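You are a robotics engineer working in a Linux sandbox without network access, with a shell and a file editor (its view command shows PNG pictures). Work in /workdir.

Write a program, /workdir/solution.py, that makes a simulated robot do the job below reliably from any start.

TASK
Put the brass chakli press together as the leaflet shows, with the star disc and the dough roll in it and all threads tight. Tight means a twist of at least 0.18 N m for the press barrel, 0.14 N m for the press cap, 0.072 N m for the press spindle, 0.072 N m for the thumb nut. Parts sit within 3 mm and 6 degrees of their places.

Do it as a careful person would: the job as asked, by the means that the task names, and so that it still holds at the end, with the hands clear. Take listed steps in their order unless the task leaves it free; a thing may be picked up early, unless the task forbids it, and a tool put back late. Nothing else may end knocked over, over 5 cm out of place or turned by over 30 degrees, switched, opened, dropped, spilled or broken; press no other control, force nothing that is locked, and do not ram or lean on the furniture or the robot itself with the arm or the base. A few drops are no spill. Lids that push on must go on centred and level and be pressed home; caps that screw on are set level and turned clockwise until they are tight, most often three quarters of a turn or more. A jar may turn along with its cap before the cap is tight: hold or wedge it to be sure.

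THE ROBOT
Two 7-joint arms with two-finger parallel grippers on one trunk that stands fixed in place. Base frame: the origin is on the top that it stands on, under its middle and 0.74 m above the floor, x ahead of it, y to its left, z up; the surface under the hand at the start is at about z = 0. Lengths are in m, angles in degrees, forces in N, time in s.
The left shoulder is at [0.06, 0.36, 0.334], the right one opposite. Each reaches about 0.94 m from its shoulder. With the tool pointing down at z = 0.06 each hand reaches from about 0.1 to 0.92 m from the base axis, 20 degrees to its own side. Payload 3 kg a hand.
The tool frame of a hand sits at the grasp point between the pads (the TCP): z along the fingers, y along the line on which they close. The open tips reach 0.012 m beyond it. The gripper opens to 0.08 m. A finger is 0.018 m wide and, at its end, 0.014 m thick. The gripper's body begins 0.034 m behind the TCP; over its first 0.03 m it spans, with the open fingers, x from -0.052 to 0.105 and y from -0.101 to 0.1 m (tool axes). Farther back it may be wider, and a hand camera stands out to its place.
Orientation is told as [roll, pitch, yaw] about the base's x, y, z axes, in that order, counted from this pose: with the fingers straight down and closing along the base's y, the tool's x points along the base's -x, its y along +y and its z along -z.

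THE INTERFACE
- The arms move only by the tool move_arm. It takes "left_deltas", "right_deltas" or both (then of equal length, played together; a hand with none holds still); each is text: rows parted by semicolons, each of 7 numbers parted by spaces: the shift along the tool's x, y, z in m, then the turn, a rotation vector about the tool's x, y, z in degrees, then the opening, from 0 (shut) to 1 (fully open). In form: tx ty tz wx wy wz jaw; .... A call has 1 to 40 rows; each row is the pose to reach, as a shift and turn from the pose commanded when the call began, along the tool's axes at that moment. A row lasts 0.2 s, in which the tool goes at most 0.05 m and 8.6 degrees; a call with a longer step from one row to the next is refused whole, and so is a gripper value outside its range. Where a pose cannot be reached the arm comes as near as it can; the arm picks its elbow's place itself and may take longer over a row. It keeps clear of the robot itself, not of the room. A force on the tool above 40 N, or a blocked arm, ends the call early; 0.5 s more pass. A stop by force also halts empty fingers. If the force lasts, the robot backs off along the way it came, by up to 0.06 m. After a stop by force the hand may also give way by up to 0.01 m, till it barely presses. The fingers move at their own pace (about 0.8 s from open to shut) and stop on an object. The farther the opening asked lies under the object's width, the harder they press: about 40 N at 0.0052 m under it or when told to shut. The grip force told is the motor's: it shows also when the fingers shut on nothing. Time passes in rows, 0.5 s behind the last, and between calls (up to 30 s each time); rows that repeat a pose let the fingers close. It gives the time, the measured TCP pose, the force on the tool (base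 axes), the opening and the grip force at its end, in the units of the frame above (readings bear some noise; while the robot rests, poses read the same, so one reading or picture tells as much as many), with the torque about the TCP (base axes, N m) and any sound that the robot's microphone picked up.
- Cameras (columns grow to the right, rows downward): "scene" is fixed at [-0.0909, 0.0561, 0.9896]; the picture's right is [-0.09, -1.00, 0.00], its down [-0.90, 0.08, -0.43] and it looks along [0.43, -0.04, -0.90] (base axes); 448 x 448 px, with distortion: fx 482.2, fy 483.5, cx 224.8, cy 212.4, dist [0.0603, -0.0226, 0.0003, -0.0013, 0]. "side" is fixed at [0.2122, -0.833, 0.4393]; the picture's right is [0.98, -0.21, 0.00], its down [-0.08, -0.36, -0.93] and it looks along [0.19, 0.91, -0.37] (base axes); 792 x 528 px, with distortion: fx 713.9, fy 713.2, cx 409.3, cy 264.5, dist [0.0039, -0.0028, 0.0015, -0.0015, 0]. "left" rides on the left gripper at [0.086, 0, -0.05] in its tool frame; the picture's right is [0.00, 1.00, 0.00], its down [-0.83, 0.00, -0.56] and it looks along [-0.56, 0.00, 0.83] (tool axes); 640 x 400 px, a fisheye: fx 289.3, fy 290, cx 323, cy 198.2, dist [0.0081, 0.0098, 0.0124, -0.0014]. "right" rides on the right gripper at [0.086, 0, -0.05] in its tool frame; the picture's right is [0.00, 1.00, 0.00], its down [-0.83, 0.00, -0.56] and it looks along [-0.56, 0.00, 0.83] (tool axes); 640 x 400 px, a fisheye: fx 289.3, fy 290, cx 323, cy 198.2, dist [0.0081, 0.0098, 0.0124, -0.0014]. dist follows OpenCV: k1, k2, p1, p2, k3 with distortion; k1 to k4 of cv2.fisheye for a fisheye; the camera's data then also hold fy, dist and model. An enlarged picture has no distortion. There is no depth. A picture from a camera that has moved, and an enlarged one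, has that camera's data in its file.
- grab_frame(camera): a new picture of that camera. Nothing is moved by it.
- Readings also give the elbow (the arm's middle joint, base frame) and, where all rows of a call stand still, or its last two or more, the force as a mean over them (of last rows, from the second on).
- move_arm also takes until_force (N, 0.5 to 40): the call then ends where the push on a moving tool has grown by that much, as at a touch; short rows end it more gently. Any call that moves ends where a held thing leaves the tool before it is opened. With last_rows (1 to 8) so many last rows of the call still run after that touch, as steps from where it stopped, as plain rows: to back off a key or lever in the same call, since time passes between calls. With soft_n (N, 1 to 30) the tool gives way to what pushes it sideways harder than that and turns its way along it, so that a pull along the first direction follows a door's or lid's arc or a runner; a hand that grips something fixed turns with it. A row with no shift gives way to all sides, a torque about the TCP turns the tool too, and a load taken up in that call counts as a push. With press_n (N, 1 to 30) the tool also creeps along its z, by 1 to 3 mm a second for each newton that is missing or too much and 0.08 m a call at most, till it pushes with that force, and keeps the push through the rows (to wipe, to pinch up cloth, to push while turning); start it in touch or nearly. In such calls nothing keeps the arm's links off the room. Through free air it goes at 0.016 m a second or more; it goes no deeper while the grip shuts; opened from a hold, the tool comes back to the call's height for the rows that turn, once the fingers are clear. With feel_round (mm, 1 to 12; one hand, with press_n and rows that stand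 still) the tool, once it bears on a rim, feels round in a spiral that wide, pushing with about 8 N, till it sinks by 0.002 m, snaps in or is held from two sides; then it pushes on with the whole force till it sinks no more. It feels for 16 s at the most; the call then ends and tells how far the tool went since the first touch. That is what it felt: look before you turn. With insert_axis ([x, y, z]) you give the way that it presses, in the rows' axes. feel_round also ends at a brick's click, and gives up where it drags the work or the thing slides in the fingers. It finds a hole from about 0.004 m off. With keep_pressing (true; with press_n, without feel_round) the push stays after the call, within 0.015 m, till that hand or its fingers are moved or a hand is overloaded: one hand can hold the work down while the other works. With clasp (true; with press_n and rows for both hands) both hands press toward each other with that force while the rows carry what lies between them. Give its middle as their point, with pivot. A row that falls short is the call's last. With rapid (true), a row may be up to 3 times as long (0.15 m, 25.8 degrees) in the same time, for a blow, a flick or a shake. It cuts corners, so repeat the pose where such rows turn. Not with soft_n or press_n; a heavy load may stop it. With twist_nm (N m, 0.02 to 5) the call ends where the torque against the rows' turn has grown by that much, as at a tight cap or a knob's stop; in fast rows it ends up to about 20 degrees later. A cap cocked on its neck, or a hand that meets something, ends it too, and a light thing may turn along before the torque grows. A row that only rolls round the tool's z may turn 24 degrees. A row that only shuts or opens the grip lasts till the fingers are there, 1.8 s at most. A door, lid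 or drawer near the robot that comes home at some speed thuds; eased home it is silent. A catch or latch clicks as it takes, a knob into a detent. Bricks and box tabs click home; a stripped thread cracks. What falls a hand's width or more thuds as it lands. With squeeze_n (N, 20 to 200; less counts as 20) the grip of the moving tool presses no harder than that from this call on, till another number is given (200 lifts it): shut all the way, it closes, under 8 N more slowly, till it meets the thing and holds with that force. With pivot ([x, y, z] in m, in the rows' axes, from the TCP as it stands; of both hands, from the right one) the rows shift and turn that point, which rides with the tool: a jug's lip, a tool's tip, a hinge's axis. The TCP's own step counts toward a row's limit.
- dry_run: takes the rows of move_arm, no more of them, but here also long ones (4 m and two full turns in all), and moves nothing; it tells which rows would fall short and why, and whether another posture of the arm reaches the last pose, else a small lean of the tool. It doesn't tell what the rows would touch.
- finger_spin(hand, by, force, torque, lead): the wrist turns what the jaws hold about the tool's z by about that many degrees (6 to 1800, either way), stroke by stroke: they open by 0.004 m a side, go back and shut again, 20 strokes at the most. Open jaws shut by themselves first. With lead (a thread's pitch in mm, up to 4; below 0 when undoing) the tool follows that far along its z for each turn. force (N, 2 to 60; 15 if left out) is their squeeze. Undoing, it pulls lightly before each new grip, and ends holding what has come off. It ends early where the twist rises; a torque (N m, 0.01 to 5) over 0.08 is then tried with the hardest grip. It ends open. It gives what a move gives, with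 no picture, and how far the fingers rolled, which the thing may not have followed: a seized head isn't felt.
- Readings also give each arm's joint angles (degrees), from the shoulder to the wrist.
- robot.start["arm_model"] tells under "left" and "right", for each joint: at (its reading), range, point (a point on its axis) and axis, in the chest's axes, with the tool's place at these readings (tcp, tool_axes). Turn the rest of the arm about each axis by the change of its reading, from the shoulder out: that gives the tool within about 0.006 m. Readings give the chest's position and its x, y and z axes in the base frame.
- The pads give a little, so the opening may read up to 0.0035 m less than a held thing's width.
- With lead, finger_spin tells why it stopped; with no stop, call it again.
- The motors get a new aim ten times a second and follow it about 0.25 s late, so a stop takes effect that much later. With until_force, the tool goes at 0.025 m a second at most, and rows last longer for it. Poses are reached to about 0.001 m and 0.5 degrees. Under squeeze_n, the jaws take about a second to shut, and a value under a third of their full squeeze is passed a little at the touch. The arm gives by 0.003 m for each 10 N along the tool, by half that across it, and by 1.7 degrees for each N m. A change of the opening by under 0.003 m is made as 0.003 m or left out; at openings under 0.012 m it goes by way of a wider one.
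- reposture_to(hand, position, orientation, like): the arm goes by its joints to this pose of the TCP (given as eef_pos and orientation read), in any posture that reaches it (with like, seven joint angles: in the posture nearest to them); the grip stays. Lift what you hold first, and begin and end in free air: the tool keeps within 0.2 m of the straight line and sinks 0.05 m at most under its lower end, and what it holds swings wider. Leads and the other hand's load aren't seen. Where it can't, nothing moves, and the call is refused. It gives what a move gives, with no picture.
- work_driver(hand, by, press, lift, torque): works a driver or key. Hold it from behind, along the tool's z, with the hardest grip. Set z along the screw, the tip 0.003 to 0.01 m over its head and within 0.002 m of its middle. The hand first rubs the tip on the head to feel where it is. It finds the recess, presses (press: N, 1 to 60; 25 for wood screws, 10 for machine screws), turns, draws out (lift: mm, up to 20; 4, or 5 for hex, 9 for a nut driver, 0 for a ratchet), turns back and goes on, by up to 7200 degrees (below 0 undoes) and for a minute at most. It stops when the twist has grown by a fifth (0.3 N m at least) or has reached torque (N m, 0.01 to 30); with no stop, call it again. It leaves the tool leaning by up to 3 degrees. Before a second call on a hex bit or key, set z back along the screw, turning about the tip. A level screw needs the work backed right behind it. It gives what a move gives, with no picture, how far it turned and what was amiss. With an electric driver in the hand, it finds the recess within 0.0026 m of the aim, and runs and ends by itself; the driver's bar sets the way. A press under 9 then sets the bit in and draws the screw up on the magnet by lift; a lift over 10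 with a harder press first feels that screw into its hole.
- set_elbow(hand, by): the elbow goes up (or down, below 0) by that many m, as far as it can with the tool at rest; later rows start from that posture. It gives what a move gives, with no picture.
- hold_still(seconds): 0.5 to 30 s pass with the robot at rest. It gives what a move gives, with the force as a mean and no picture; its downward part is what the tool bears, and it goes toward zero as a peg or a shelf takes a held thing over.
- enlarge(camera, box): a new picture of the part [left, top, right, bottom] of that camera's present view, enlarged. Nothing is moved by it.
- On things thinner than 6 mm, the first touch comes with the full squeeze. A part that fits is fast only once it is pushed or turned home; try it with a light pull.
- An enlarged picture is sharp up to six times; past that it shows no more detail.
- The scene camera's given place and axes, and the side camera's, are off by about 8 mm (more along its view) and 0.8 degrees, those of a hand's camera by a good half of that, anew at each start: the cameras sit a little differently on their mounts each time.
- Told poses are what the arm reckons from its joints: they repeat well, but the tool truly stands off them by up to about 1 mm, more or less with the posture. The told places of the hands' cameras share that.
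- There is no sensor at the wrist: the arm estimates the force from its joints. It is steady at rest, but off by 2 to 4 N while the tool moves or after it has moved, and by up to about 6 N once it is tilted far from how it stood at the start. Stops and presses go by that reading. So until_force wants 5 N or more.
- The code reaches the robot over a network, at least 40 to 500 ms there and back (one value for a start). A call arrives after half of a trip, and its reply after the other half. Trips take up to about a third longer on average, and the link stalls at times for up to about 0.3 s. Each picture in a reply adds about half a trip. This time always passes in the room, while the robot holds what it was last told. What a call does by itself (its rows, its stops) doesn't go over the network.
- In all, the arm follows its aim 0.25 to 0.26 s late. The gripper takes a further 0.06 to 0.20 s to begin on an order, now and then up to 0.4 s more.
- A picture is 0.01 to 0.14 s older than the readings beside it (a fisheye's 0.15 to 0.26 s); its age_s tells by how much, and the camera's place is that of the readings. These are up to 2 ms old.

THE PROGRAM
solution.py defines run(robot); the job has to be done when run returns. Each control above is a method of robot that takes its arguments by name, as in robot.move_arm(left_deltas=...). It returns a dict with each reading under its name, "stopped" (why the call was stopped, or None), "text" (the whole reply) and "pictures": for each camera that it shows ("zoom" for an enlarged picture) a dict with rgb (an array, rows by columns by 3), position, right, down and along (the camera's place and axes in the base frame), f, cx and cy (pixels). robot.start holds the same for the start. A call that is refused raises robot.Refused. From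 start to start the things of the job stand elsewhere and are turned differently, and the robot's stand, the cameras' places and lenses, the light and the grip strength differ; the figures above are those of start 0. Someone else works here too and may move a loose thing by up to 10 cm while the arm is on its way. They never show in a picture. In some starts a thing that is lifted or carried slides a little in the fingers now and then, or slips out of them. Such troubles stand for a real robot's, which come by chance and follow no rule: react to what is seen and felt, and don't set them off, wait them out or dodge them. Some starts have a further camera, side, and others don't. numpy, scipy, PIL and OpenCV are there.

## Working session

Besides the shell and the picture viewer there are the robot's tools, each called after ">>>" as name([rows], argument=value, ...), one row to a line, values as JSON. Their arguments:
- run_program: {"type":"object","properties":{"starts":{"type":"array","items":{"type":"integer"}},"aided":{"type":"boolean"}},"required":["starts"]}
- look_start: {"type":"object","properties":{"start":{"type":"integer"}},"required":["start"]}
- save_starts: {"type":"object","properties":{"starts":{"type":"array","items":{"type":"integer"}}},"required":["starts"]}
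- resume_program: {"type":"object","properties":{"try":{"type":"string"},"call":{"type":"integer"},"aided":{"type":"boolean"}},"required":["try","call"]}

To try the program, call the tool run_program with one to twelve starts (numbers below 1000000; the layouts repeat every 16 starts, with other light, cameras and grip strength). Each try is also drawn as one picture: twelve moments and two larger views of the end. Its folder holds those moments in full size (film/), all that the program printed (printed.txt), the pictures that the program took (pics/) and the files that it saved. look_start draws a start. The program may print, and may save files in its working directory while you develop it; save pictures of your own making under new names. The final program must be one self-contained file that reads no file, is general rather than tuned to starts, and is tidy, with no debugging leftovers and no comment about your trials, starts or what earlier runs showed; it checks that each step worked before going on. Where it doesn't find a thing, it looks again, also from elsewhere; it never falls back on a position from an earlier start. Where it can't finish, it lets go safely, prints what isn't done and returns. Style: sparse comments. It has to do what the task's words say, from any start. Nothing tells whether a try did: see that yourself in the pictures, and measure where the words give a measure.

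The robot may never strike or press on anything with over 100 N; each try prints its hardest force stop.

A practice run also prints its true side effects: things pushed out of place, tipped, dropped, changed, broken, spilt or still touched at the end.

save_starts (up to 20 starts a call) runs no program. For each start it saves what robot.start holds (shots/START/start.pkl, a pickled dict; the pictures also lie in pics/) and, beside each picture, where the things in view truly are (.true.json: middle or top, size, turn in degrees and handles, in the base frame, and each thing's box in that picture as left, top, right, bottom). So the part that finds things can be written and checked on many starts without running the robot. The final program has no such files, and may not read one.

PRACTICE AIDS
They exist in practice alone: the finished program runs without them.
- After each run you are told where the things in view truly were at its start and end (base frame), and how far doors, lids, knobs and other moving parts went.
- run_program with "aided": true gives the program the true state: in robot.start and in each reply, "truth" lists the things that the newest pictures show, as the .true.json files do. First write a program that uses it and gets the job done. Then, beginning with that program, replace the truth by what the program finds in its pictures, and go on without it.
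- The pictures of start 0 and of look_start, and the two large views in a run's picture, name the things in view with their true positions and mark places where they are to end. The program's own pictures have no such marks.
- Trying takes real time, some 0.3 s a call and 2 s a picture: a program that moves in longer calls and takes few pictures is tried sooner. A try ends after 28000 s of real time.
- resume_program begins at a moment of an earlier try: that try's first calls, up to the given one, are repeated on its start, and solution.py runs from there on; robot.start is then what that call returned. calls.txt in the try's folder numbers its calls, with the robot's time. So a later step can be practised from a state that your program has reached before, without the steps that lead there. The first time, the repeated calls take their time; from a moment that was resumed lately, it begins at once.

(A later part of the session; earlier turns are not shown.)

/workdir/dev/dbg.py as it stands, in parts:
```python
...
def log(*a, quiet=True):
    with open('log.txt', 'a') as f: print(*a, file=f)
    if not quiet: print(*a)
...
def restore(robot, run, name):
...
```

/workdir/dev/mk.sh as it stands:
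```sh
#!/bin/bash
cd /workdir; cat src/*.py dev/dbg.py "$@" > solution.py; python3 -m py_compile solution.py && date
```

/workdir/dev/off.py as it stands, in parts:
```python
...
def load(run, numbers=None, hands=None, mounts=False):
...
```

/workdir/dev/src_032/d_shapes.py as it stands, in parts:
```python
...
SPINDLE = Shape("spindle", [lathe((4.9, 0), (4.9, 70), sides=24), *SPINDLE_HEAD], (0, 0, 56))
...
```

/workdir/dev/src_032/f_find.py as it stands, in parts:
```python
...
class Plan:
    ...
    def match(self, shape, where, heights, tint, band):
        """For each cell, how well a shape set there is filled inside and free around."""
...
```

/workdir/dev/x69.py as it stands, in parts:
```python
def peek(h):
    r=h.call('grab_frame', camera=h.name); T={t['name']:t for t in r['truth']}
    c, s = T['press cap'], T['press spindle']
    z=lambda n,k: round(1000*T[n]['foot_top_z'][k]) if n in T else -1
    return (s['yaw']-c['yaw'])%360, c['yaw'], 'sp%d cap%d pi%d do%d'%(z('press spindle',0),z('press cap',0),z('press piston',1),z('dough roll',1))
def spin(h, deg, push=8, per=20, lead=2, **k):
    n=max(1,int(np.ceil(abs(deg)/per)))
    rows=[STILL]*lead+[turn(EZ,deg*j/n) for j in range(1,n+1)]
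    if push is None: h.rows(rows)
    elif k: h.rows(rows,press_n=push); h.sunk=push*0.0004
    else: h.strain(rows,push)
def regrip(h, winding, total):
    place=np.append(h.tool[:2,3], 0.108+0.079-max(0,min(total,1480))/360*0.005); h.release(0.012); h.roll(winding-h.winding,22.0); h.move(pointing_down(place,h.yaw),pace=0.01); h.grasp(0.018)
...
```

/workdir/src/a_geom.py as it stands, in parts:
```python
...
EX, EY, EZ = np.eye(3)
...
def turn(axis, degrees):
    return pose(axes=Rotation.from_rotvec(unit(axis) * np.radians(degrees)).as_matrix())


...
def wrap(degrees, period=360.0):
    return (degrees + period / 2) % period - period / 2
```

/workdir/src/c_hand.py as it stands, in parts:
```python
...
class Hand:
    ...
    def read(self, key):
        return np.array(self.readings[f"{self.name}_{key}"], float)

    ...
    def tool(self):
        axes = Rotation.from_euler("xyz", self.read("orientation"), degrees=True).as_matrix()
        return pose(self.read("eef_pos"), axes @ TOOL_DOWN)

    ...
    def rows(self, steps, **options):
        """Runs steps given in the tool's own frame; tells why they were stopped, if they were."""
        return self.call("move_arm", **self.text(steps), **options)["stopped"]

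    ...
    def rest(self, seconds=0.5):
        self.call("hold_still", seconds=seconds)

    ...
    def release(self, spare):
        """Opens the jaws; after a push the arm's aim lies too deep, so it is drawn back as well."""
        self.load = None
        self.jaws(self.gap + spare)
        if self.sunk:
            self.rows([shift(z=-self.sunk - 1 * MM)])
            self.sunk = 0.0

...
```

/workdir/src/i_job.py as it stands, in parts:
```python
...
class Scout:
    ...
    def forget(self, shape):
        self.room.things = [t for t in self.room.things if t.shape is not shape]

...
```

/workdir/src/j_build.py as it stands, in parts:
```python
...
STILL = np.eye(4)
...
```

```bash
cd /workdir
cat src/h_grips.py
```

```text
# ---------------------------------------------------------------- choosing grips

@dataclass(eq=False)
class Grip:
    """The tool on a part: turned round the part's axis, then slanted off it about the closing line."""
    where: np.ndarray
    width: float
    around: float
    slant: float
    back: float


def grips(width, height, slants=(0,), backs=(0,), arounds=range(0, 360, 15), x=0, tip=0):
    return [Grip(shift(x * MM, 0, height * MM) @ turn(EZ, around) @ turn(EY, slant) @ turn(EX, tip)
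                 @ pose(axes=TOOL_DOWN) @ shift(z=-back * MM), width * MM, around, slant, back)
            for around in arounds for slant in slants for back in backs]


def either_way(low, high, step=5):
    return sorted({sign * slant for slant in range(low, high + 1, step) for sign in (-1, 1)})


def by_the_ends(length, x=0):
    return [grip for tip in (-90, 90) for grip in grips(length, length / 2, backs=SHALLOW, x=x, tip=tip)]


SKIM = 6.5
SHALLOW = (0, 3, 6, 8.5)
ANY_SLANT = either_way(0, 180, 10)
WORKING_GRIPS = {
    DISC: grips(48, 8) + grips(48, 8, backs=(SKIM,)), BARREL: grips(50, 78), DOUGH: grips(39.5, 48),
    PISTON: grips(14, 29), CAP: grips(22, 27), SPINDLE: grips(18, 79), CRANK: grips(20, 14, arounds=(0,)),
    NUT: grips(23, 14.5),
}
RIGHTING_GRIPS = {
    DISC: [],
    BARREL: grips(50, 74, either_way(25, 70)) + grips(50, 16, either_way(110, 155)),
    DOUGH: grips(40.5, 31, either_way(0, 75)),
    PISTON: grips(14, 24, either_way(0, 110), SHALLOW),
    CAP: grips(58, 7, either_way(0, 180), SHALLOW) + grips(22, 22, either_way(0, 60), SHALLOW),
    SPINDLE: grips(18, 76, either_way(25, 75), SHALLOW),
    CRANK: grips(17.5, 30, either_way(0, 130), SHALLOW, x=60),
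    NUT: grips(23, 9, either_way(0, 180), SHALLOW),
}
SHIFTING_GRIPS = {
    DISC: [],
    BARREL: [grip for height in (14, 30, 45, 60, 76) for grip in grips(50, height, ANY_SLANT, (0, 4, 7))],
    DOUGH: grips(40.5, 25, ANY_SLANT, SHALLOW) + by_the_ends(49.6),
    PISTON: grips(14, 20, ANY_SLANT, SHALLOW) + grips(43, 1.5, ANY_SLANT, SHALLOW) + by_the_ends(32.5),
    CAP: grips(58, 7, ANY_SLANT, SHALLOW) + grips(22, 22, ANY_SLANT, SHALLOW),
    SPINDLE: grips(18, 76, ANY_SLANT, SHALLOW) + grips(9.8, 56, ANY_SLANT, SHALLOW),
    CRANK: (grips(17.5, 30, ANY_SLANT, SHALLOW, x=60) + grips(20, 6, ANY_SLANT, SHALLOW, (0, 180))
            + by_the_ends(8, x=30)),
    NUT: grips(23, 9, ANY_SLANT, SHALLOW) + grips(23, 13, ANY_SLANT, SHALLOW) + by_the_ends(17),
}
MAY_LEAN = {BARREL: 5, DOUGH: 10, PISTON: 25, CAP: 25, SPINDLE: 0, CRANK: 20, NUT: 20, DISC: 0}
APPROACH = 0.05


@dataclass
class Pick:
    """A way to take a part. rest is the pose in which it is then set down; a working grip has none."""
    cost: float
    grip: Grip
    opening: float
    hand: Hand = None
    postures: np.ndarray = None
    rest: np.ndarray = None


def tidy_frame(thing):
    """Gives a round part the frame whose x points highest, so that grips square to the table are among its grips."""
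    if not thing.shape.turned:
        return thing
    where = thing.where
    if thing.shape is DOUGH and where[2, 2] < -0.5:
        where = flipped(thing).where
    return replace(thing, where=frame(where[:3, 3], where[:3, 2], EZ if abs(where[2, 2]) < 0.97 else EX))


def level(thing):
    return thing.turned(np.cross(thing.where[:3, 2], EZ), lean(thing.where))


def flipped(thing):
    middle = shift(z=thing.shape.height / 2)
    return replace(thing, where=thing.where @ middle @ turn(EX, 180) @ inverse(middle))


def clear_picks(room, thing, choice):
    """The grips that the open hand can get to without a touch, the best first."""
    air = airborne(room.boards, thing)
    thing = thing.moved(shift(z=-air * (abs(air) < 0.003)))
    choice = [g for g in choice if thing.where[2] @ g.where[:, 2] < -0.45 and abs(thing.where[2] @ g.where[:, 1]) < 0.55]
    picks = []
    for spare, extra in ((0.016, 0.0), (0.008, 0.8)):
        for width in {g.width for g in choice}:
            group, opening = [g for g in choice if g.width == width], min(width + spare, FULL_GAP)
            tools = np.array([thing.where @ g.where for g in group])
            near = np.full(len(group), np.inf)
            for back in (0, 0.015, 0.03, APPROACH):
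                live = np.flatnonzero(near > 0.0012)
                if len(live):
                    open_hand = tools[live] @ shift(z=-back)
                    near[live] = np.minimum(near[live], room.tool_clearance(open_hand, opening, extra=thing))
            picks += [Pick(g.back / 6 + extra + 2 * (1 - ramp(d, 0.001, 0.007)) + 3 * abs(t[2, 1]) + (t[2, 2] + 1), g, opening)
                      for g, d, t in zip(group, near, tools) if d > 0.0012]
    return sorted(picks, key=lambda p: p.cost)


def reachable_picks(room, thing, picks, hands):
    """The picks with the hand and the postures for each, the best first. hands tells each hand's handicap."""
    found = []
    for hand, handicap in hands.items() if picks else ():
        tools = [thing.where @ p.grip.where for p in picks]
        postures, costs = room.postures(hand, [[t @ shift(z=-APPROACH), t, shift(z=0.07) @ t] for t in tools])
        found += [replace(p, cost=p.cost + cost + handicap + room.whim(), hand=hand, postures=q)
                  for p, q, cost in zip(picks, postures, costs) if np.isfinite(cost)]
    return sorted(found, key=lambda p: p.cost)


def sampled(picks, batch):
    """One of four batches, each with some of the best picks and some from all over the rest."""
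    return picks[batch:32:4] + picks[32 + batch::max(4, len(picks) // 32)]


def grounded(shape, where):
    """The same pose with the part's middle over the origin and its lowest point at z = 0."""
    middle = apply(where, shape.middle)
    return shift(-middle[0], -middle[1], -apply(where, shape.points)[:, 2].min()) @ where


def way_to_set_down(thing, grip, tilt):
    """A pose in which the part can be let go with the hand clear of a flat top, and its cost.

    The pose is near to the given tilt; without one, the part keeps its own.
    """
    balls = hand_balls(min(grip.width + 0.016, FULL_GAP))
    best = None, np.inf
    for leaning in range(0, 1 if tilt is None else MAY_LEAN[thing.shape] + 1, 5):
        aim = thing.where if tilt is None else turn(EY, -np.sign(grip.slant) * (tilt + leaning)) @ turn(EZ, -grip.around)
        where = grounded(thing.shape, aim)
        tool = where @ grip.where
        drop = max(0.0, 0.0025 - np.min(apply(tool, balls[:, :3])[:, 2] - balls[:, 3]))
        cost = leaning / 8 + drop / 0.003
        if tool[2, 2] < -0.4 and drop < (0.002 if thing.shape in (BARREL, DOUGH) else 0.005) and cost < best[1]:
            best = shift(z=drop) @ where, cost
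    return best


def free_spots(room, shape, upright):
    """Level places with room round them to set a part down and take it again from above."""
    if shape is SPINDLE and upright:
        spots = np.array([t.where[:3, 3] for t in room.stands if t.shape is HOLDER]).reshape(-1, 3)
        return spots, np.zeros(len(spots))
    if shape is DISC:
        spots = np.array([t.where[:3, 3] for t in room.stands if t.shape is PEDESTAL]).reshape(-1, 3) + (0, 0, PEDESTAL.height)
        spots = spots[room.clearance(spots[:, None], 0.0, [PEDESTAL, BOARD], floor=False) > 0.02]
        return spots, np.zeros(len(spots))
    spots = np.array([(x, y, 0.0) for x in np.arange(0.17, 0.45, 0.02) for y in np.arange(-0.36, 0.37, 0.02)])
    spread = norm((shape.points - shape.middle)[:, :2]).max() if upright else shape.reach
    heights = ground(room.boards, spots[:, None] + ring_of(12, spread + 0.008))
    spots[:, 2] = heights[:, 0]
    space = room.clearance(spots[:, None] + (0, 0, 0.02), 0.0, [BOARD, shape], floor=False) - spread
    handy = [np.abs(norm((spots - hand.arm.shoulder)[:, :2]) - 0.52) < 0.18 for hand in room.workers()]
    keep = (np.ptp(heights, axis=1) == 0) & (space > 0.02) & np.any(handy, axis=0)
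    return spots[keep], 2 * (1 - ramp(space[keep], 0.02, 0.07))


def plan_set_down(room, pick, thing):
    """Places at which the part can be set down, the best first, each with its cost and postures."""
    spots, costs = free_spots(room, thing.shape, lean(pick.rest) < 45)
    costs = costs + 4 * norm(spots - thing.middle) + 6 * np.maximum(0, norm(spots[:, :2] - (0.3, 0)) - 0.15)
    order = np.argsort(costs)[:36]
    places = np.array([pose(spots[k]) @ turn(EZ, yaw) @ pick.rest for k in order for yaw in range(0, 360, 30)])
    if not len(places):
        return []
    tools = places @ pick.grip.where
    near = np.minimum(*(room.tool_clearance(tools @ shift(z=-back), pick.opening, skip=[thing.shape]) for back in (0, APPROACH)))
    start = thing.where @ pick.grip.where
    swing = norm(rotvec(start[:3, :3].T @ tools[:, :3, :3]))
    costs = np.where(near > 0.0015, np.repeat(costs[order], 12) + 2 * (1 - ramp(near, 0.002, 0.012)) + 0.3 * swing, np.inf)
    costs = costs.reshape(-1, 12)
    best = [12 * spot + yaw for yaw in range(12) for spot in np.argsort(costs[:, yaw])[[0, len(costs) // 4]]
            if np.isfinite(costs[spot, yaw])]
    if not best:
        return []
    paths = [[shift(z=APPROACH) @ tools[k], tools[k], tools[k] @ shift(z=-APPROACH)] for k in best]
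    postures, strain = room.postures(pick.hand, paths, pick.postures[-1])
    total = costs.ravel()[best] + strain
    return [(total[k], places[best[k]], postures[k]) for k in np.argsort(total) if np.isfinite(total[k])]


def settled(room, thing):
    """How a part comes to rest when it is let go."""
    thing = level(thing) if lean(thing.where) < 45 else thing
    return tidy_frame(thing.moved(shift(z=ground(room.boards, thing.middle) - thing.points[:, 2].min())))


def working_pick(room, thing, hands):
    """The best grip for working a part that stands upright into the press, or None."""
    workers = dict.fromkeys(hands, 3.0) if thing.shape is DISC else {}
    workers.update(room.workers())
    hands = {hand: cost + workers[hand] for hand, cost in hands.items() if hand in workers}
    picks = clear_picks(room, thing, WORKING_GRIPS[thing.shape]) if lean(thing.where) < 35 else []
    for batch in (picks[:24], picks[24:]):
        for pick in reachable_picks(room, thing, batch, hands):
            return pick
    return None


def moves(room, thing, hands, choice, tilt):
    """Ways to take a part and set it down at a tilt: the part, the pick, the place and the postures there."""
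    things = [thing] + [tidy_frame(flipped(thing))] * int(thing.shape is DOUGH and abs(thing.where[2, 2]) < 0.5)
    options = []
    for variant in things:
        picks, ways = clear_picks(room, variant, choice), {}
        for pick in picks:
            ways[pick.grip] = ways.get(pick.grip) or way_to_set_down(variant, pick.grip, tilt)
            pick.rest, pick.cost = ways[pick.grip][0], pick.cost + ways[pick.grip][1]
        options.append((variant, sorted((p for p in picks if np.isfinite(p.cost)), key=lambda p: p.cost)))
    for batch in range(4):
        found = [(variant, pick) for variant, picks in options
                 for pick in reachable_picks(room, variant, sampled(picks, batch), hands)]
        plans = []
        for variant, pick in sorted(found, key=lambda f: f[1].cost)[:8]:
            places = plan_set_down(room, pick, variant)
            if places:
                plans.append((pick.cost + places[0][0], variant, pick, places))
            if len(plans) == 3:
                break
        if plans:
            _, variant, pick, places = min(plans, key=lambda p: p[0])
            yield from ((variant, pick, place, postures) for _, place, postures in places[:12:2])


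def plan_move(room, thing, hands):
    """A move that stands the part upright, or else one after which that can be done."""
    shape, both = thing.shape, dict.fromkeys(room.hands, 0.0)
    kinds = [(RIGHTING_GRIPS, 0)] + [(RIGHTING_GRIPS, 90)] * int(lean(thing.where) > 120) + [(SHIFTING_GRIPS, None)]
    doubtful = []
    for choice, tilt in kinds:
        for plan in moves(room, thing, hands, choice[shape], tilt):
            then = settled(room, Thing(shape, plan[2]))
            if lean(then.where) < 45:
                leads_on = working_pick(room, then, both)
            else:
                leads_on = any(moves(room, then, both, RIGHTING_GRIPS[shape], 90 * (lean(then.where) > 120)))
            if leads_on:
                return plan
            doubtful.append(plan)
    if not doubtful:
        raise Trouble(f"the {shape.name} cannot be taken where it lies")
    return doubtful[0]
```

```bash
cd /workdir && cat src/i_job.py; cat dev/tight.sh dev/sum.sh dev/lg.sh
```

```text
# ---------------------------------------------------------------- knowing the table

LOOSE = (DISC, BARREL, DOUGH, PISTON, CAP, SPINDLE, CRANK, NUT)
SURVEY_EYES = ((0.33, 0.42, 0.44), (0.5, 0.22, 0.44), (0.3, 0.02, 0.44))
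ON_TABLE = ((0.02, 0.02, 0.0003), 0.05)
CLOSING_IN = np.r_[COARSE, FINE[3:]]


def spot_ring(views, low, high):
    """The likeliest place of the empty ring in each view, with a score."""
    found = []
    for view in views:
        plan = Plan([view], low, high, 3 * MM)
        found += plan.peaks([plan.match(RING, np.eye(4), [0.007], "brass", 0.006)], [np.eye(4)], 1, 0.03)
    return found


def variants(thing):
    """Other ways in which a part could lie and look much the same from afar."""
    shape, foot = thing.shape, thing.points[:, 2].min()
    if shape in (NUT, CRANK):
        rests = [(rest, yaw) for rest in shape.rests()
                 for yaw in ([0] if shape.turned and abs(rest[2, 2]) > 0.99 else range(0, 360, 60 if shape.turned else 180))]
        base = shift(*thing.middle[:2], foot) @ turn(EZ, heading(thing.where))
        return [thing] + [Thing(shape, base @ turn(EZ, yaw) @ rest) for rest, yaw in rests]
    return [thing]


def best_fit(fits):
    return max(fits, key=lambda t: t.quality)


class Scout:
    """Finds the things on the table and keeps track of them."""

    def __init__(self, robot):
        readings = dict(robot.start)
        self.hands = [Hand(robot, name, readings) for name in HANDS]
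        self.hands[0].other, self.hands[1].other = self.hands[::-1]
        self.room = Room(self.hands)
        self.busy = self.hands[0]

    def clear_the_view(self):
        for hand in self.hands:
            hand.opening = FULL_GAP
            hand.move(shift(z=max(0.0, 0.38 - hand.tool[2, 3])) @ hand.tool, pace=0.04)
        for hand in sorted(self.hands, key=lambda h: -h.side * h.tool[1, 3]):
            self.room.drive(hand, PARKED)

    def survey(self, hand, wide=None):
        """Views of one side of the table, from other places after each setback."""
        room, views, target = self.room, [], (0.3, hand.side * 0.22, 0)
        for x, y, z in SURVEY_EYES:
            eye = np.array((x, hand.side * y, z)) + 0.04 * room.whim(3) - 0.04 * room.whim(3)
            room.travel(hand, room.vantage(hand, [eye], target))
            hand.rest()
            views.append(hand.look(target, 0.25))
            if wide is not None:
                wide.append(hand.look(target, 1.0))
        return views

    def calibrate(self, hand, far):
        """Learns how the camera sits on the hand from views of the ring."""
        seen = spot_ring(far, (0.1, -0.3), (0.46, 0.36))
        if not seen:
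            raise Trouble("the ring is not in sight")
        place, views = max(seen, key=lambda s: s[0])[1][:3, 3], []
        for offset in ((0.03, hand.side * 0.07, 0.24), (0, 0, 0.125)):
            postures, cost = self.room.postures(hand, [[pointing_down(place + offset, -hand.side * 90)]])
            if not np.isfinite(cost[0]):
                raise Trouble(f"the {hand.name} hand cannot get over the ring")
            for roll in (-90, 0, 90)[::1 if not views else -1]:
                self.room.travel(hand, np.append(postures[0, 0, :6], hand.arm.easy[6] + roll))
                hand.rest()
                views.append(hand.look(place + (0, 0, 0.007), 0.05))
            seen = [where[:3, 3] for score, where in spot_ring(views, place[:2] - 0.06, place[:2] + 0.06) if score > 0.6]
            if len(seen) < len(views):
                raise Trouble("the ring is not where it was")
            place = np.mean(seen, axis=0)
        hand.mount = np.eye(4)
        ring = fit(Thing(RING, pose(place)), views, np.r_[12 * MM, COARSE], ON_TABLE, 0.15 * MM, calibrate=True)
        ring = fit(Thing(RING_FACE, ring.where), views, FINE[2:], ON_TABLE, 0.15 * MM, calibrate=True)
        if ring.quality < 0.55:
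            raise Trouble("the views of the ring do not agree")
        return Thing(RING, shift(*ring.where[:2, 3]), ring.quality)

    def take_stock(self, views, shapes):
        room = self.room
        plan = Plan(views, (0.07, -0.5), (0.56, 0.56), 2.5 * MM)
        plan.explain([room.leaflet, *room.press])
        found, chosen, wanted = [], [], [*shapes, DISC, DISC]
        for sought in (LOOSE[:-2], [CRANK], [NUT], LOOSE):
            for shape in sought:
                if wanted.count(shape) > sum(t.shape is shape and t.quality > 0.6 for t in chosen):
                    found += candidates(plan, shape, room.boards)
            chosen = choose(found, wanted, room.press)
            plan.explain([t for t in chosen if t.quality > 0.6])
            for view in views:
                view.others = [t for t in chosen if t.quality > 0.6]
        discs = sorted((t for t in chosen if t.shape is DISC), key=lambda t: -open_centre(t, views))
        for k, disc in enumerate(discs):
            if k or DISC not in shapes or open_centre(disc, views) < 0.4:
                disc.shape = SPARE
        room.things = [tidy_frame(t) for t in chosen]

    def get_to_know(self):
        room, near, wide = self.room, [], []
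        self.clear_the_view()
        for hand in self.hands:
            views = self.survey(hand, wide)
            learn_colours(hand, views)
            room.press = [self.calibrate(hand, views)]
            near += views
            self.busy = hand
        room.leaflet, room.boards = find_furniture(wide)
        self.take_stock(near, LOOSE)
        for thing in room.things:
            foot = shift(*thing.where[:2, 3], BOARD.height)
            if thing.shape in (DISC, SPARE) and thing.where[2, 3] > 0.017:
                room.stands.append(Thing(PEDESTAL, foot))
            if thing.shape is SPINDLE and lean(thing.where) < 10:
                room.stands.append(Thing(HOLDER, foot))

    def known(self, shape):
        for thing in self.room.things:
            if thing.shape is shape:
                return thing
        raise Trouble(f"the {shape.name} has not been found")

    def forget(self, shape):
        self.room.things = [t for t in self.room.things if t.shape is not shape]

    def note(self, thing):
        self.forget(thing.shape)
        self.room.things.append(tidy_frame(thing))
        return self.room.things[-1]

    def views_from(self, hand, postures, points, margin):
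        self.busy, views = hand, []
        for posture in postures:
            self.room.travel(hand, posture)
            hand.rest()
            views.append(self.room.look(hand, points(), margin))
        return views

    def close_views(self, hand, thing, margin=0.022, height=0.07):
        room = self.room
        poses = [pointing_down((*thing.middle[:2], thing.top + rise), yaw)
                 for rise in (height, height + 0.05) for yaw in range(0, 360, 40)]
        postures = room.circle(hand, poses, 100)
        if postures is None:
            eyes = thing.middle + np.vstack([ring_of(8, 0.1, 0.17), ring_of(8, 0.12, 0.26)])
            first = room.vantage(hand, eyes, thing.middle)
            taken = (hand.arm.forward(first)[0] @ LENS)[:3, 3]
            postures = first, room.vantage(hand, eyes[norm((eyes - taken)[:, :2]) > 0.1], thing.middle)
        return self.views_from(hand, postures, lambda: thing.points[::5], margin)

    def inspect(self, hand, thing):
        """Measures a part from near by, with the hand that is to take it."""
        views = self.close_views(hand, thing)
        best = best_fit(judge(fit(t, views, CLOSING_IN, (0.01, 20)), views) for t in variants(thing))
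        if best.quality < 0.3:
            raise Trouble(f"the {thing.shape.name} is not where it was")
        if best.shape is BARREL and bead_lead(best, views) < 1:
            best = flipped(best)
        if best.shape is not SPINDLE and lean(best.where) < 6:
            flat = judge(fit(level(best), views, FINE[1:], (0.002, (0.02, 0.02, 5))), views)
            best = flat if flat.quality > best.quality - 0.1 else best
        return self.note(best), views

    def press_top(self):
        """What is built so far, as one thing whose origin is the ring's."""
        ring, *rest = self.room.press
        outer = [t for t in self.room.press if t.shape not in (DISC, DOUGH, PISTON)]
        if len(outer) == 1:
            return Thing(FULL_RING if rest else RING, ring.where.copy())
        shape = stack([(t.shape, t.where[2, 3] - ring.where[2, 3]) for t in outer])
        return Thing(shape, pose(ring.where[:3, 3]) @ turn(EZ, heading(rest[-1].where)))

    def place_press(self, where):
        base = self.room.press[0].where[2, 3]
        for part in self.room.press:
            part.where = where @ shift(z=part.where[2, 3] - base)

    def locate_press(self, views, places=(), wobble=0.15 * MM):
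        """Fits the press where it was last seen and at some other places."""
        press, slack = self.press_top(), ((0.01, 0.01, 0.001), (0.05, 0.05, 10))
        fits = [fit(Thing(press.shape, place), views, CLOSING_IN, slack, wobble) for place in (press.where, *places)]
        seen = max(fits, key=lambda t: t.quality + 0.1 * (t is fits[0]))
        if not press.shape.turned:
            seen = best_fit(fit(seen.spun(yaw), views, COARSE[2:5], slack, wobble) for yaw in range(0, 360, 12))
            seen = fit(seen, views, FINE, slack, wobble)
        if seen.quality < 0.3:
            raise Trouble("the press is not where it was")
        base = ground(self.room.boards, seen.where[:3, 3])
        self.place_press(shift(*seen.where[:2, 3], base) @ turn(EZ, heading(seen.where)))
        return seen

    def search_press(self, views):
        press = self.press_top()
        plan = Plan(views, press.where[:2, 3] - 0.16, press.where[:2, 3] + 0.16, 2.5 * MM)
        heights = [z for z in (0.011, 0.03, 0.06, 0.09) if z < press.shape.height]
        peaks = plan.peaks([plan.match(press.shape, np.eye(4), heights, "brass", 0.006)], [np.eye(4)], 4, 0.03)
        places = [shift(z=ground(self.room.boards, where[:3, 3])) @ where for _, where in peaks]
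        self.locate_press(views, places, 0.7 * MM)


# ---------------------------------------------------------------- taking things

LOAD_SLACK = {CRANK: ((0.0007, 0.001, 0.004), (0.7, 1.0, 2.0)), DOUGH: ((0.0005, 0.0005, 0.002), 0.01)}


class Porter(Scout):
    """Picks parts up, and stands those upright that lie otherwise."""

    def plan_pick(self, thing, hands):
        """A working grip if the part stands fit for one, else a plan to move it."""
        hands = {hand: 0.5 * (hand is not self.busy) for hand in hands}
        pick = working_pick(self.room, thing, hands)
        return (thing, pick, None, None) if pick else plan_move(self.room, thing, hands)

    def likely_hand(self, thing):
        if thing.shape is not NUT:
            with contextlib.suppress(Trouble):
                return self.plan_pick(thing, self.hands)[1].hand
        workers = self.room.workers()
        return min(self.hands, key=lambda h: abs(norm((thing.middle - h.arm.shoulder)[:2]) - 0.55) + workers.get(h, 3) / 20)

    def pick_up(self, thing, pick, views):
        room, hand, shape = self.room, pick.hand, thing.shape
        hand.jaws(pick.opening)
        room.travel(hand, pick.postures[0])
        self.busy = hand
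        hand.rest()
        view = room.look(hand, thing.points[::5], 0.012)
        again = fit(thing, [view], FINE, (0.002, 1))
        if again.quality < 0.3 or norm(again.middle - thing.middle) > 0.003:
            raise Trouble(f"the {shape.name} is not where it was")
        tilt = 0.02 if lean(thing.where) < 0.3 else 2
        thing = fit(thing, [view, *views[-2:]], FINE[2:], (0.002, (tilt, tilt, 2)))
        if shape is DISC and pick.grip.back == SKIM:
            hand.creep(thing.where @ pick.grip.where @ shift(z=5 * MM), 5.0)
        elif hand.creep(thing.where @ pick.grip.where):
            raise Trouble(f"the hand met something on its way to the {shape.name}")
        (hand.hug if shape is DOUGH else hand.grasp)(pick.grip.width)
        hand.pick, hand.load = pick, thing.moved(inverse(hand.tool))
        hand.load.where[1, 3] -= apply(hand.load.where, pick.grip.where[:3, 3])[1]
        self.forget(shape)
        hand.move(shift(z=0.012) @ hand.tool, pace=0.006)
        hand.move(shift(z=0.058) @ hand.tool, pace=0.015)

    def measure_load(self, hand, views):
        """Finds how the load sits in the fingers, in which it may have slid down."""
        load, views = hand.load, [v.from_tool() for v in views]
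        slack = LOAD_SLACK.get(load.shape, ((0.004, 0.001, 0.004), (0.7, 5.0, 0.7)))
        squeeze = np.diag([1, hand.gap / hand.pick.grip.width if load.shape is DOUGH else 1, 1, 1])
        down, fits = hand.tool[2, :3] * (-1, 0, -1), []
        for slide in np.array([0, 4, 8, 12]) * MM:
            seen = fit(load.moved(pose(slide * down) @ squeeze), views, np.r_[COARSE[2:4], FINE[1:]], slack, 0.05 * MM)
            fits.append(replace(seen, quality=seen.quality - 8 * slide))
        seen = best_fit(fits)
        if seen.quality < 0.25:
            raise Trouble(f"the {load.shape.name} is not in the hand as it was")
        hand.load = load.moved(pose(seen.middle - load.middle)) if load.shape is DOUGH else seen

    def let_down(self, hand, tool):
        hand.creep(shift(z=0.6 * MM) @ tool, 6.0)
        thing = hand.held
        hand.release(0.014)
        hand.step(shift(z=-APPROACH), pace=0.015)
        self.note(settled(self.room, thing))

    def set_down(self, hand, place, postures):
        self.room.travel(hand, postures[0])
        hand.rest()
        self.measure_load(hand, [self.room.look(hand, hand.held.points[::5], 0.012)])
        self.let_down(hand, place @ inverse(hand.load.where))

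    def put_away(self, hand):
        """Sets the load down on a free spot, or else lowers it where it is."""
        held, pick = hand.held, replace(hand.pick, postures=[hand.joints])
        if pick.rest is None:
            pick.grip = replace(pick.grip, where=inverse(hand.load.where))
            pick.rest = grounded(held.shape, level(held).where)
        for _, place, postures in plan_set_down(self.room, pick, held)[:2]:
            try:
                self.room.travel(hand, postures[0])
            except Trouble:
                if hand.load is None:
                    raise
            else:
                return self.let_down(hand, place @ inverse(hand.load.where))
        self.let_down(hand, shift(z=-airborne(self.room.boards, hand.held)) @ hand.tool)

    def fetch(self, shape):
        """Ends with the part lifted in a working grip."""
        for _ in range(5):
            hand = self.likely_hand(self.known(shape))
            hand.jaws(FULL_GAP)
            thing, views = self.inspect(hand, self.known(shape))
            thing, pick, place, postures = self.plan_pick(thing, self.hands)
            if pick.hand is not hand:
                pick.hand.jaws(FULL_GAP)
                thing, views = self.inspect(pick.hand, thing)
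                thing, pick, place, postures = self.plan_pick(thing, [pick.hand])
            self.pick_up(thing, pick, views)
            if place is None:
                return
            self.set_down(pick.hand, place, postures)
        raise Trouble(f"the {shape.name} will not stand upright")
#!/bin/bash
# tight.sh RUN from to : pressing calls only
sed -n "/$2/,/$3/p" /workdir/runs/$1/log.txt | grep "press_n\|^TRUTH\|<< examine" | sed -E "s/^ *#([0-9]+) move_arm ([0-9]+) rows.*'press_n': ([0-9]+).* p\[([^]]*)\] o\[([^]]*)\] F\[([^]]*)\] Tz([-0-9.]+) gap([0-9.]+) g([0-9.]+) q\[[^]]*\] *(STOP)?.*/\1 r\2 P\3 p \4 o \5 F \6 T \7 \8 g\9/; s/\| (crank|thumb nut|sieve disc|ribbon disc) [^|]*//g" | cut -c1-250
#!/bin/bash
# sum.sh RUN... : one screen per run
for r in "$@"; do echo "== $r"; grep -h "TROUBLE\|CHECKPOINT\|<< examine\|STOP.*force on the tool.*above\|sound" /workdir/runs/$r/log.txt | sed 's/axis \[[^]]*\]//; s/  */ /g' | awk '/TROUBLE/{k=$0; sub(/^<< [a-z_]* /,"",k); if(k==last) next; last=k} !/TROUBLE/{last=""} {print}' | cut -c1-150; done
#!/bin/bash
# lg.sh RUN [from-pattern] : compact log
sed -n "/${2:-.}/,\$p" /workdir/runs/$1/log.txt | sed "s/{'head pan, tilt': [^]]*\]}\?//; s/hold_still  {'seconds': 0.5}/rest/; s/move_arm //" | grep -v "grab_frame\|^<< lower\|^>>\| rest -> \| view [0-9]*$" | cut -c1-${3:-200}
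```

```bash
cd /workdir && python3 - <<'E'
s=open('dev/x69.py').read()
a=s.index('VARS=')
s=s[:a]+'''def series(h,P,soft):
    T=[]; y0=h.yaw; z0=h.tool[2,3]; lag=[]
    for k in range(8):
        o={'press_n':P} if P else {}
        if soft: o['soft_n']=2
        y=h.yaw; st=h.rows([STILL]*(3 if k==0 else 0)+[turn(EZ,8),turn(EZ,16),turn(EZ,24)],**o); T.append(-h.roll_torque)
        if k==0: z0=h.tool[2,3]
        if st: print('stop',st[:60]); break
    h.sunk=P*0.0004
    return 'T %s mean %.3f hand %.1f slide %.1f g %.0f'%(np.round(T,2),np.mean(T),(y0-h.yaw)%360,1000*(z0-h.tool[2,3]),h.read('grip_force'))
def run(robot):
    job=restore(robot,'036_start3','cap'); h=job.hands[0]; h.opening=0.0; job.forget(SPINDLE)
    rel0,_,txt=peek(h); total=235; spin(h,235)
    while total<1380:
        regrip(h,-120,total); a=min(240,1380-total); spin(h,a); total+=a
    regrip(h,-120,total); spin(h,200,1); total=1486
    for k in range(2):
        regrip(h,-120,total); h.release(0.012); print('free',series(h,0,False))
    for G in (200,25):
        h.rows([STILL],squeeze_n=G)
        for P in (4,8,12,16,20):
            regrip(h,-120,total); h.rest(1); rel,cy0,_=peek(h); s=series(h,P,False); rel,cy,t=peek(h)
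            print('P',P,s,'cap %d rel %d'%((cy0-cy)%360,1500+wrap(rel0-1500-rel)))
'''
open('dev/x71.py','w').write(s)
E
dev/mk.sh dev/x71.py
```

```text
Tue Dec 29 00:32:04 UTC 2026
```

>>> resume_program(try="036_start3", call=405, aided=true)

```text
start 3: the program ran to its end; ended at 944 s after 226 calls; force stops 0; side effects: press spindle is still touched; picture: runs/047_start3/film.png
truly, at the start (base frame, m): press ring middle [0.285, 0.03, 0.007], turned -90.0 degrees; star disc middle [0.365, 0.254, 0.023], turned -90.0 degrees; dough roll middle [0.232, 0.316, 0.033], turned -101.0 degrees; press piston middle [0.304, 0.284, 0.025], turned -5.0 degrees; press crank middle [0.252, -0.252, 0.03], turned -11.0 degrees; press barrel middle [0.353, -0.091, 0.033], turned 124.0 degrees; press cap middle [0.211, -0.161, 0.022], turned 145.0 degrees; press spindle middle [0.366, -0.251, 0.059], turned 87.0 degrees; thumb nut middle [0.241, -0.314, 0.011], turned -4.0 degrees; chakli press leaflet middle [0.563, 0.098, 0.133], turned -95.0 degrees; sieve disc middle [0.365, 0.184, 0.023], turned -90.0 degrees; white disc board middle [0.305, 0.254, 0.011], turned -90.0 degrees; ribbon disc middle [0.366, 0.324, 0.023], turned -90.0 degrees; white crank board middle [0.315, -0.183, 0.022], turned -93.0 degrees
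truly, at the end (base frame, m): press ring middle [0.296, 0.012, 0.007], turned -178.0 degrees; press crank middle [0.252, -0.252, 0.03], turned -11.0 degrees; press barrel middle [0.296, 0.013, 0.05], turned 88.0 degrees; press cap middle [0.296, 0.013, 0.098], turned 26.0 degrees; press spindle middle [0.296, 0.013, 0.138], turned 56.0 degrees; thumb nut middle [0.241, -0.314, 0.011], turned -4.0 degrees; sieve disc middle [0.365, 0.184, 0.023], turned -90.0 degrees; white crank board middle [0.315, -0.183, 0.022], turned -93.0 degrees; chakli press leaflet middle [0.563, 0.098, 0.133], turned -95.0 degrees; white disc board middle [0.305, 0.254, 0.011], turned -90.0 degrees; ribbon disc middle [0.366, 0.324, 0.023], turned -90.0 degrees
free T [0.2  0.15 0.25 0.18 0.1  0.17 0.09 0.08] mean 0.152 hand 192.3 slide 0.2 g 0
free T [0.14 0.21 0.13 0.19 0.12 0.21 0.2  0.14] mean 0.167 hand 192.2 slide 0.3 g 0
P 4 T [0.17 0.11 0.03 0.15 0.23 0.23 0.22 0.15] mean 0.161 hand 192.2 slide 0.7 g 32 cap 190 rel 1487
P 8 T [0.31 0.31 0.24 0.37 0.18 0.24 0.18 0.28] mean 0.264 hand 191.5 slide 0.9 g 32 cap 183 rel 1487
P 12 T [0.31 0.32 0.29 0.36 0.22 0.37 0.36 0.33] mean 0.320 hand 191.4 slide 1.2 g 32 cap 179 rel 1487
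P 16 T [0.25 0.26 0.37 0.28 0.37 0.31 0.31 0.39] mean 0.318 hand 191.6 slide 0.4 g 32 cap 180 rel 1487
P 20 T [0.38 0.32 0.51 0.35 0.38 0.24 0.43 0.21] mean 0.352 hand 191.3 slide 0.2 g 32 cap 180 rel 1487
P 4 T [0.16 0.06 0.18 0.13 0.32 0.27 0.24 0.18] mean 0.192 hand 191.8 slide 0.8 g 22 cap 181 rel 1487
P 8 T [0.24 0.27 0.27 0.26 0.11 0.05 0.23 0.29] mean 0.215 hand 191.6 slide 1.4 g 22 cap 179 rel 1486
P 12 T [0.42 0.32 0.16 0.36 0.4  0.28 0.17 0.41] mean 0.315 hand 191.6 slide 0.9 g 22 cap 178 rel 1487
P 16 T [0.27 0.37 0.47 0.41 0.37 0.42 0.36 0.31] mean 0.373 hand 191.4 slide 0.0 g 22 cap 183 rel 1487
P 20 T [0.35 0.39 0.38 0.25 0.42 0.3  0.5  0.62] mean 0.403 hand 191.8 slide -0.1 g 22 cap 182 rel 1487
```

```bash
cd /workdir && dev/tight.sh 036_start9 "CHECKPOINT star" "xxx" | head -42 | cut -c1-170; echo; dev/tight.sh 036_start1 "CHECKPOINT star" "CHECKPOINT barrel" | head -24 | cut -c1-170
```

```text
TRUTH ring [285, 30] t0 z[0, 14] | star disc [285, 32] t0 z[3, 5] | dough roll [212, 251] t0 z[8, 58] | piston [284, 273] t0 z[8, 41] | barrel [400, -101] t90 z[8, 58] | 
168 r32 P20 p 0.2855, 0.0308, 0.0848 o 0.1, 0.1, -22.6 F -1.6, -1.2, 19.1 T -0.03 0.0498 g24.9
174 r14 P20 p 0.2849, 0.0309, 0.083 o 0.2, 0.3, -23.2 F 1.2, 5.2, 17.6 T 0.08 0.0490 g24.7
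180 r14 P20 p 0.2856, 0.0314, 0.0805 o 0.2, 0.7, -24.3 F -1.5, 0.5, 18.5 T -0.00 0.0498 g24.9
186 r4 P28 p 0.2864, 0.0315, 0.0754 o -0.2, 0.1, -174.1 F 1.7, 0.1, 12.4 T -0.07 0.0492 g24.0
187 r4 P28 p 0.2859, 0.0319, 0.065 o -0.1, 0.1, 156.1 F -1.5, -2.0, 17.7 T -0.03 0.0496 g24.0
188 r4 P28 p 0.2867, 0.0315, 0.0612 o -0.1, -0.4, 149.9 F -0.5, 2.1, -1.9 T 0.01 0.0494 g23.9
TRUTH ring [286, 31] t0 z[0, 14] | star disc [288, 32] t0 z[3, 5] | dough roll [212, 251] t0 z[8, 58] | piston [284, 273] t0 z[8, 41] | barrel [286, 31] t0 z[5, 95] | cap
<< examine 0.3s barrel     foot [286.5  31.3   5.2] lean 0.0 axis [ 0. -0.  1.] head -1.0 q 0.85
206 r4 P28 p 0.2875, 0.032, 0.0764 o -0.2, 0.2, -155.5 F 1.4, -0.6, 16.2 T -0.13 0.0498 g24.7
207 r4 P28 p 0.2874, 0.0316, 0.0699 o -0.2, 0.4, 174.6 F 2.9, -1.1, 17.8 T -0.25 0.0492 g22.5
208 r4 P28 p 0.2874, 0.0313, 0.0632 o -0.1, 0.2, 144.6 F 0.2, -0.7, 20.7 T -0.11 0.0490 g22.2
209 r4 P28 p 0.2862, 0.032, 0.0614 o -0.1, -0.3, 115.2 F -0.9, -1.1, 27.9 T -0.13 0.0490 g22.7
210 r4 P28 p 0.2872, 0.0316, 0.0612 o -0.1, -0.6, 99.8 F 0.7, 1.4, -1.8 T -0.03 0.0490 g22.7
TRUTH ring [287, 30] t0 z[0, 14] | star disc [287, 29] t0 z[3, 5] | dough roll [212, 251] t0 z[8, 58] | piston [284, 273] t0 z[8, 41] | barrel [287, 30] t0 z[5, 95] | cap
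<< examine 0.3s barrel     foot [287.7  30.1   5.2] lean 0.0 axis [0. 0. 1.] head -0.4 q 0.83
228 r4 P28 p 0.2876, 0.0304, 0.0777 o -0.1, 0.6, -165.6 F 2.6, -0.7, 19.2 T -0.29 0.0496 g24.5
229 r4 P28 p 0.2873, 0.0301, 0.0714 o -0.2, 0.5, 164.8 F 1.0, 1.5, 13.1 T -0.32 0.0492 g23.5
230 r4 P28 p 0.2873, 0.0295, 0.0622 o -0.1, 0.6, 134.5 F 0.0, -0.4, 15.2 T -0.16 0.0492 g22.7
231 r4 P28 p 0.2872, 0.0295, 0.0613 o -0.1, -0.2, 104.9 F 1.6, 0.3, 26.2 T -0.34 0.0490 g22.8
232 r4 P28 p 0.2861, 0.0296, 0.0611 o 0.0, -0.4, 94.0 F -0.4, 0.1, -1.6 T 0.02 0.0490 g23.1
TRUTH ring [286, 27] t0 z[0, 14] | star disc [285, 28] t0 z[3, 5] | dough roll [212, 251] t0 z[8, 58] | piston [284, 273] t0 z[8, 41] | barrel [286, 27] t0 z[5, 95] | cap
<< examine 0.3s barrel     foot [287.   28.1   5.1] lean 0.0 axis [0. 0. 1.] head 1.0 q 0.84
250 r4 P28 p 0.2881, 0.0288, 0.0773 o -0.2, 0.4, -164.6 F 1.2, 1.4, 15.5 T -0.18 0.0496 g24.3
251 r4 P28 p 0.2879, 0.029, 0.0695 o 0.0, 0.0, 165.5 F 0.1, 2.7, 17.2 T -0.23 0.0498 g24.7
252 r4 P28 p 0.2879, 0.0285, 0.0631 o -0.1, -0.1, 135.6 F 3.1, 0.3, 17.0 T -0.03 0.0500 g24.9
253 r4 P28 p 0.2875, 0.0284, 0.0613 o -0.1, -0.3, 134.4 F -2.4, 1.9, -2.2 T 0.03 0.0498 g25.3
TRUTH ring [287, 28] t0 z[0, 14] | star disc [288, 30] t0 z[3, 5] | dough roll [212, 251] t0 z[8, 58] | piston [284, 273] t0 z[8, 41] | barrel [287, 28] t0 z[5, 95] | cap
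<< examine 0.3s barrel     foot [287.5  28.7   4.8] lean 0.0 axis [ 0. -0.  1.] head 0.1 q 0.85
271 r4 P28 p 0.2876, 0.0286, 0.0778 o -0.1, 0.3, -164.5 F 0.1, -0.1, 19.9 T 0.02 0.0498 g24.6
272 r4 P28 p 0.2874, 0.0274, 0.0718 o -0.2, 0.2, 165.5 F 2.6, 2.5, 15.1 T -0.12 0.0492 g23.0
273 r4 P28 p 0.287, 0.0263, 0.0628 o -0.2, 0.1, 135.6 F 0.6, -1.0, 15.2 T -0.12 0.0492 g22.9
274 r4 P28 p 0.2872, 0.0279, 0.0612 o -0.1, -0.5, 105.7 F -2.0, 0.4, 31.2 T -0.23 0.0492 g22.7
275 r4 P28 p 0.2875, 0.0285, 0.0613 o 0.0, -0.7, 94.4 F -1.4, 1.5, 0.2 T 0.04 0.0492 g23.0
TRUTH ring [287, 27] t0 z[0, 14] | star disc [288, 26] t0 z[3, 5] | dough roll [212, 251] t0 z[8, 58] | piston [284, 273] t0 z[8, 41] | barrel [288, 27] t0 z[5, 95] | cap
<< examine 0.3s barrel     foot [288.   27.4   5. ] lean 0.0 axis [ 0. -0.  1.] head 1.4 q 0.85
293 r4 P28 p 0.2886, 0.0285, 0.0776 o 0.0, 0.6, -149.9 F 0.3, 1.6, -2.0 T 0.09 0.0492 g24.7
TRUTH ring [288, 28] t0 z[0, 14] | star disc [289, 27] t0 z[3, 5] | dough roll [212, 251] t0 z[8, 58] | piston [284, 273] t0 z[8, 41] | barrel [288, 28] t0 z[5, 95] | cap
<< examine 0.3s barrel     foot [288.5  28.5   4.9] lean 0.0 axis [ 0. -0.  1.] head -0.9 q 0.83
311 r4 P28 p 0.2886, 0.0294, 0.0756 o -0.1, 0.5, -160.5 F -1.1, 4.2, 16.4 T -0.11 0.0496 g25.1
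312 r4 P28 p 0.2878, 0.0288, 0.0716 o -0.1, 0.5, -176.9 F 0.5, 1.5, -0.1 T 0.06 0.0496 g25.5
TRUTH ring [287, 29] t0 z[0, 14] | star disc [286, 27] t0 z[3, 5] | dough roll [212, 251] t0 z[8, 58] | piston [284, 273] t0 z[8, 41] | barrel [287, 29] t0 z[5, 95] | cap

TRUTH ring [285, 130] t0 z[0, 14] | star disc [286, 131] t0 z[3, 5] | dough roll [249, 357] t0 z[8, 58] | piston [290, 432] t0 z[8, 41] | barrel [338, -219] t84 z[-10, 70
168 r32 P20 p 0.2854, 0.1304, 0.0862 o 0.0, 0.2, -11.7 F -0.2, 1.6, 18.4 T -0.07 0.0490 g42.9
174 r14 P20 p 0.286, 0.1309, 0.0843 o 0.0, -0.1, -22.9 F -2.1, -2.4, 19.7 T 0.13 0.0496 g43.3
180 r14 P20 p 0.2849, 0.1321, 0.0827 o -0.3, -0.2, -21.1 F -3.5, 4.5, 19.1 T 0.03 0.0493 g42.5
186 r4 P28 p 0.2862, 0.1334, 0.0815 o -0.2, 0.5, -169.5 F -0.5, -1.0, 24.7 T -0.01 0.0499 g43.1
187 r4 P28 p 0.2864, 0.1328, 0.0768 o -0.1, 0.2, 160.1 F -0.7, 0.9, 21.6 T -0.17 0.0490 g39.3
188 r4 P28 p 0.2861, 0.1322, 0.0744 o -0.1, 0.1, 138.6 F -0.8, 0.6, -0.6 T 0.21 0.0490 g39.5
TRUTH ring [287, 131] t0 z[0, 14] | star disc [288, 130] t0 z[3, 5] | dough roll [249, 357] t0 z[8, 58] | piston [290, 432] t0 z[8, 41] | barrel [287, 131] t0 z[5, 95] | 
<< examine 0.3s barrel     foot [286.9 131.3   5.3] lean 0.0 axis [ 0. -0.  1.] head -4.4 q 0.83
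206 r4 P28 p 0.2883, 0.133, 0.0797 o -0.1, 0.6, -155.2 F 0.7, -3.7, 25.8 T -0.26 0.0490 g39.8
207 r4 P28 p 0.288, 0.1325, 0.0773 o 0.0, 0.1, 174.9 F -1.8, -6.0, 27.1 T -0.13 0.0490 g39.8
208 r4 P28 p 0.2883, 0.1315, 0.0736 o 0.0, 0.1, 144.5 F -2.3, -6.7, 25.5 T 0.11 0.0490 g40.7
209 r4 P28 p 0.2883, 0.1315, 0.0714 o -0.1, 0.0, 114.8 F 1.6, 3.2, 22.1 T -0.10 0.0490 g39.7
210 r4 P28 p 0.2885, 0.1304, 0.0671 o 0.0, -0.3, 84.8 F -3.7, -0.4, 21.6 T -0.05 0.0490 g39.9
211 r4 P28 p 0.288, 0.13, 0.0645 o 0.1, -0.4, 55.1 F -1.9, -0.1, 23.1 T -0.16 0.0490 g40.0
212 r4 P28 p 0.2883, 0.1297, 0.0619 o 0.0, -0.3, 25.0 F -2.0, 1.0, 24.5 T -0.38 0.0490 g39.8
213 r4 P28 p 0.2882, 0.1289, 0.0604 o -0.1, -0.4, -5.2 F 1.3, 1.7, 26.2 T 0.10 0.0490 g40.8
219 r4 P28 p 0.2903, 0.13, 0.0805 o -0.2, 0.5, 178.7 F 3.0, 1.7, 20.2 T -0.04 0.0493 g41.0
220 r4 P28 p 0.2904, 0.1292, 0.0791 o -0.1, 0.3, 149.1 F 1.5, -0.7, 26.6 T -0.13 0.0490 g40.0
221 r4 P28 p 0.2905, 0.1288, 0.0785 o 0.0, 0.3, 119.3 F -1.6, -1.4, 27.5 T -0.17 0.0490 g39.9
222 r4 P28 p 0.2909, 0.129, 0.078 o 0.0, 0.0, 89.6 F -0.6, 0.7, 27.6 T 0.01 0.0490 g39.4
223 r4 P28 p 0.2904, 0.1293, 0.0771 o 0.0, 0.0, 59.6 F -1.7, 0.5, 29.7 T -0.32 0.0490 g39.7
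224 r4 P28 p 0.2897, 0.1296, 0.0772 o 0.0, 0.0, 29.7 F -3.2, 3.3, 27.3 T 0.05 0.0490 g40.5
225 r4 P28 p 0.2904, 0.1285, 0.0762 o 0.0, 0.1, -0.4 F -0.3, 1.9, 27.1 T -0.19 0.0490 g39.7
```

```bash
cd /workdir && cat > dev/angles.py <<'E'
import pickle,re,sys,glob
HOST={'barrel':('press barrel','press ring'),'cap':('press cap','press barrel'),'spindle':('press spindle','press cap'),'thumb':('thumb nut','press spindle')}
def angles(run):
    cur=None; last=None; out=[]; before=None
    for l in open('runs/%s/log.txt'%run):
        m=re.match(r'\s+#\d+ view (\d+)',l)
        if m: last=int(m[1])
        m=re.match(r'>> set_on \w+ (\w+)',l)
        if m: cur=m[1]; before=last
        if cur and l.startswith('<< examine'):
            T0,T1=(pickle.load(open('runs/%s/v%03d.pkl'%(run,n),'rb'))['truth'] for n in (before,last))
            a,b=HOST[cur]
            if a in T0 and a in T1:
                rel=lambda T:T[a]['yaw']-T[b]['yaw']
                out.append('%s %d (ring turned %d)'%(cur,(rel(T0)-rel(T1))%360,(T0['press ring']['yaw']-T1['press ring']['yaw'])%360))
            cur=None
    return out
for run in sys.argv[1:]:
    try: print(run,angles(run))
    except Exception as e: print(run,'--',repr(e)[:60])
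E
python3 dev/angles.py $(ls runs | grep "^0\(2[2-9]\|3[0-6]\|42\)")
```

```text
022_start12 []
023_start12 []
024_start12 []
025_start12 []
026_start12 []
027_start12 []
028_start0 []
028_start1 []
028_start2 []
028_start3 []
029_start0 ['barrel 5 (ring turned 171)']
029_start1 ['barrel 6 (ring turned 201)']
030_start0 []
031_start10 []
031_start11 []
031_start12 []
031_start13 []
031_start14 []
031_start15 []
031_start4 []
031_start5 []
031_start6 []
031_start7 []
031_start8 []
031_start9 []
032_start1 ['barrel 5 (ring turned 282)', 'cap 0 (ring turned 138)']
032_start11 ['barrel 7 (ring turned 174)', 'cap 0 (ring turned 175)', 'spindle 43 (ring turned 140)']
032_start2 ['barrel 6 (ring turned 162)']
032_start9 ['barrel 359 (ring turned 0)']
033_start9 []
034_start1 []
035_start1 []
036_start1 ['barrel 1 (ring turned 66)', 'cap 0 (ring turned 164)', 'spindle 201 (ring turned 18)']
036_start3 ['barrel 7 (ring turned 170)', 'cap 0 (ring turned 182)', 'spindle 166 (ring turned 2)']
036_start4 ['barrel 6 (ring turned 230)', 'cap 0 (ring turned 173)', 'spindle 42 (ring turned 139)']
036_start9 ['barrel 2 (ring turned 56)']
042_start3 ['cap 1 (ring turned 183)']
```

```bash
cd /workdir && for r in 026_start12 027_start12; do echo == $r; tail -32 runs/$r/printed.txt | cut -c1-210; done
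```

```text
== 026_start12
CHECKPOINT crank call 585 t 857.4
CHECKPOINT nut_aimed call 611 t 895.8
CHECKPOINT nut_on call 621 t 911.7
CHECKPOINT nut_seated call 690 t 1023.8
== 027_start12
```

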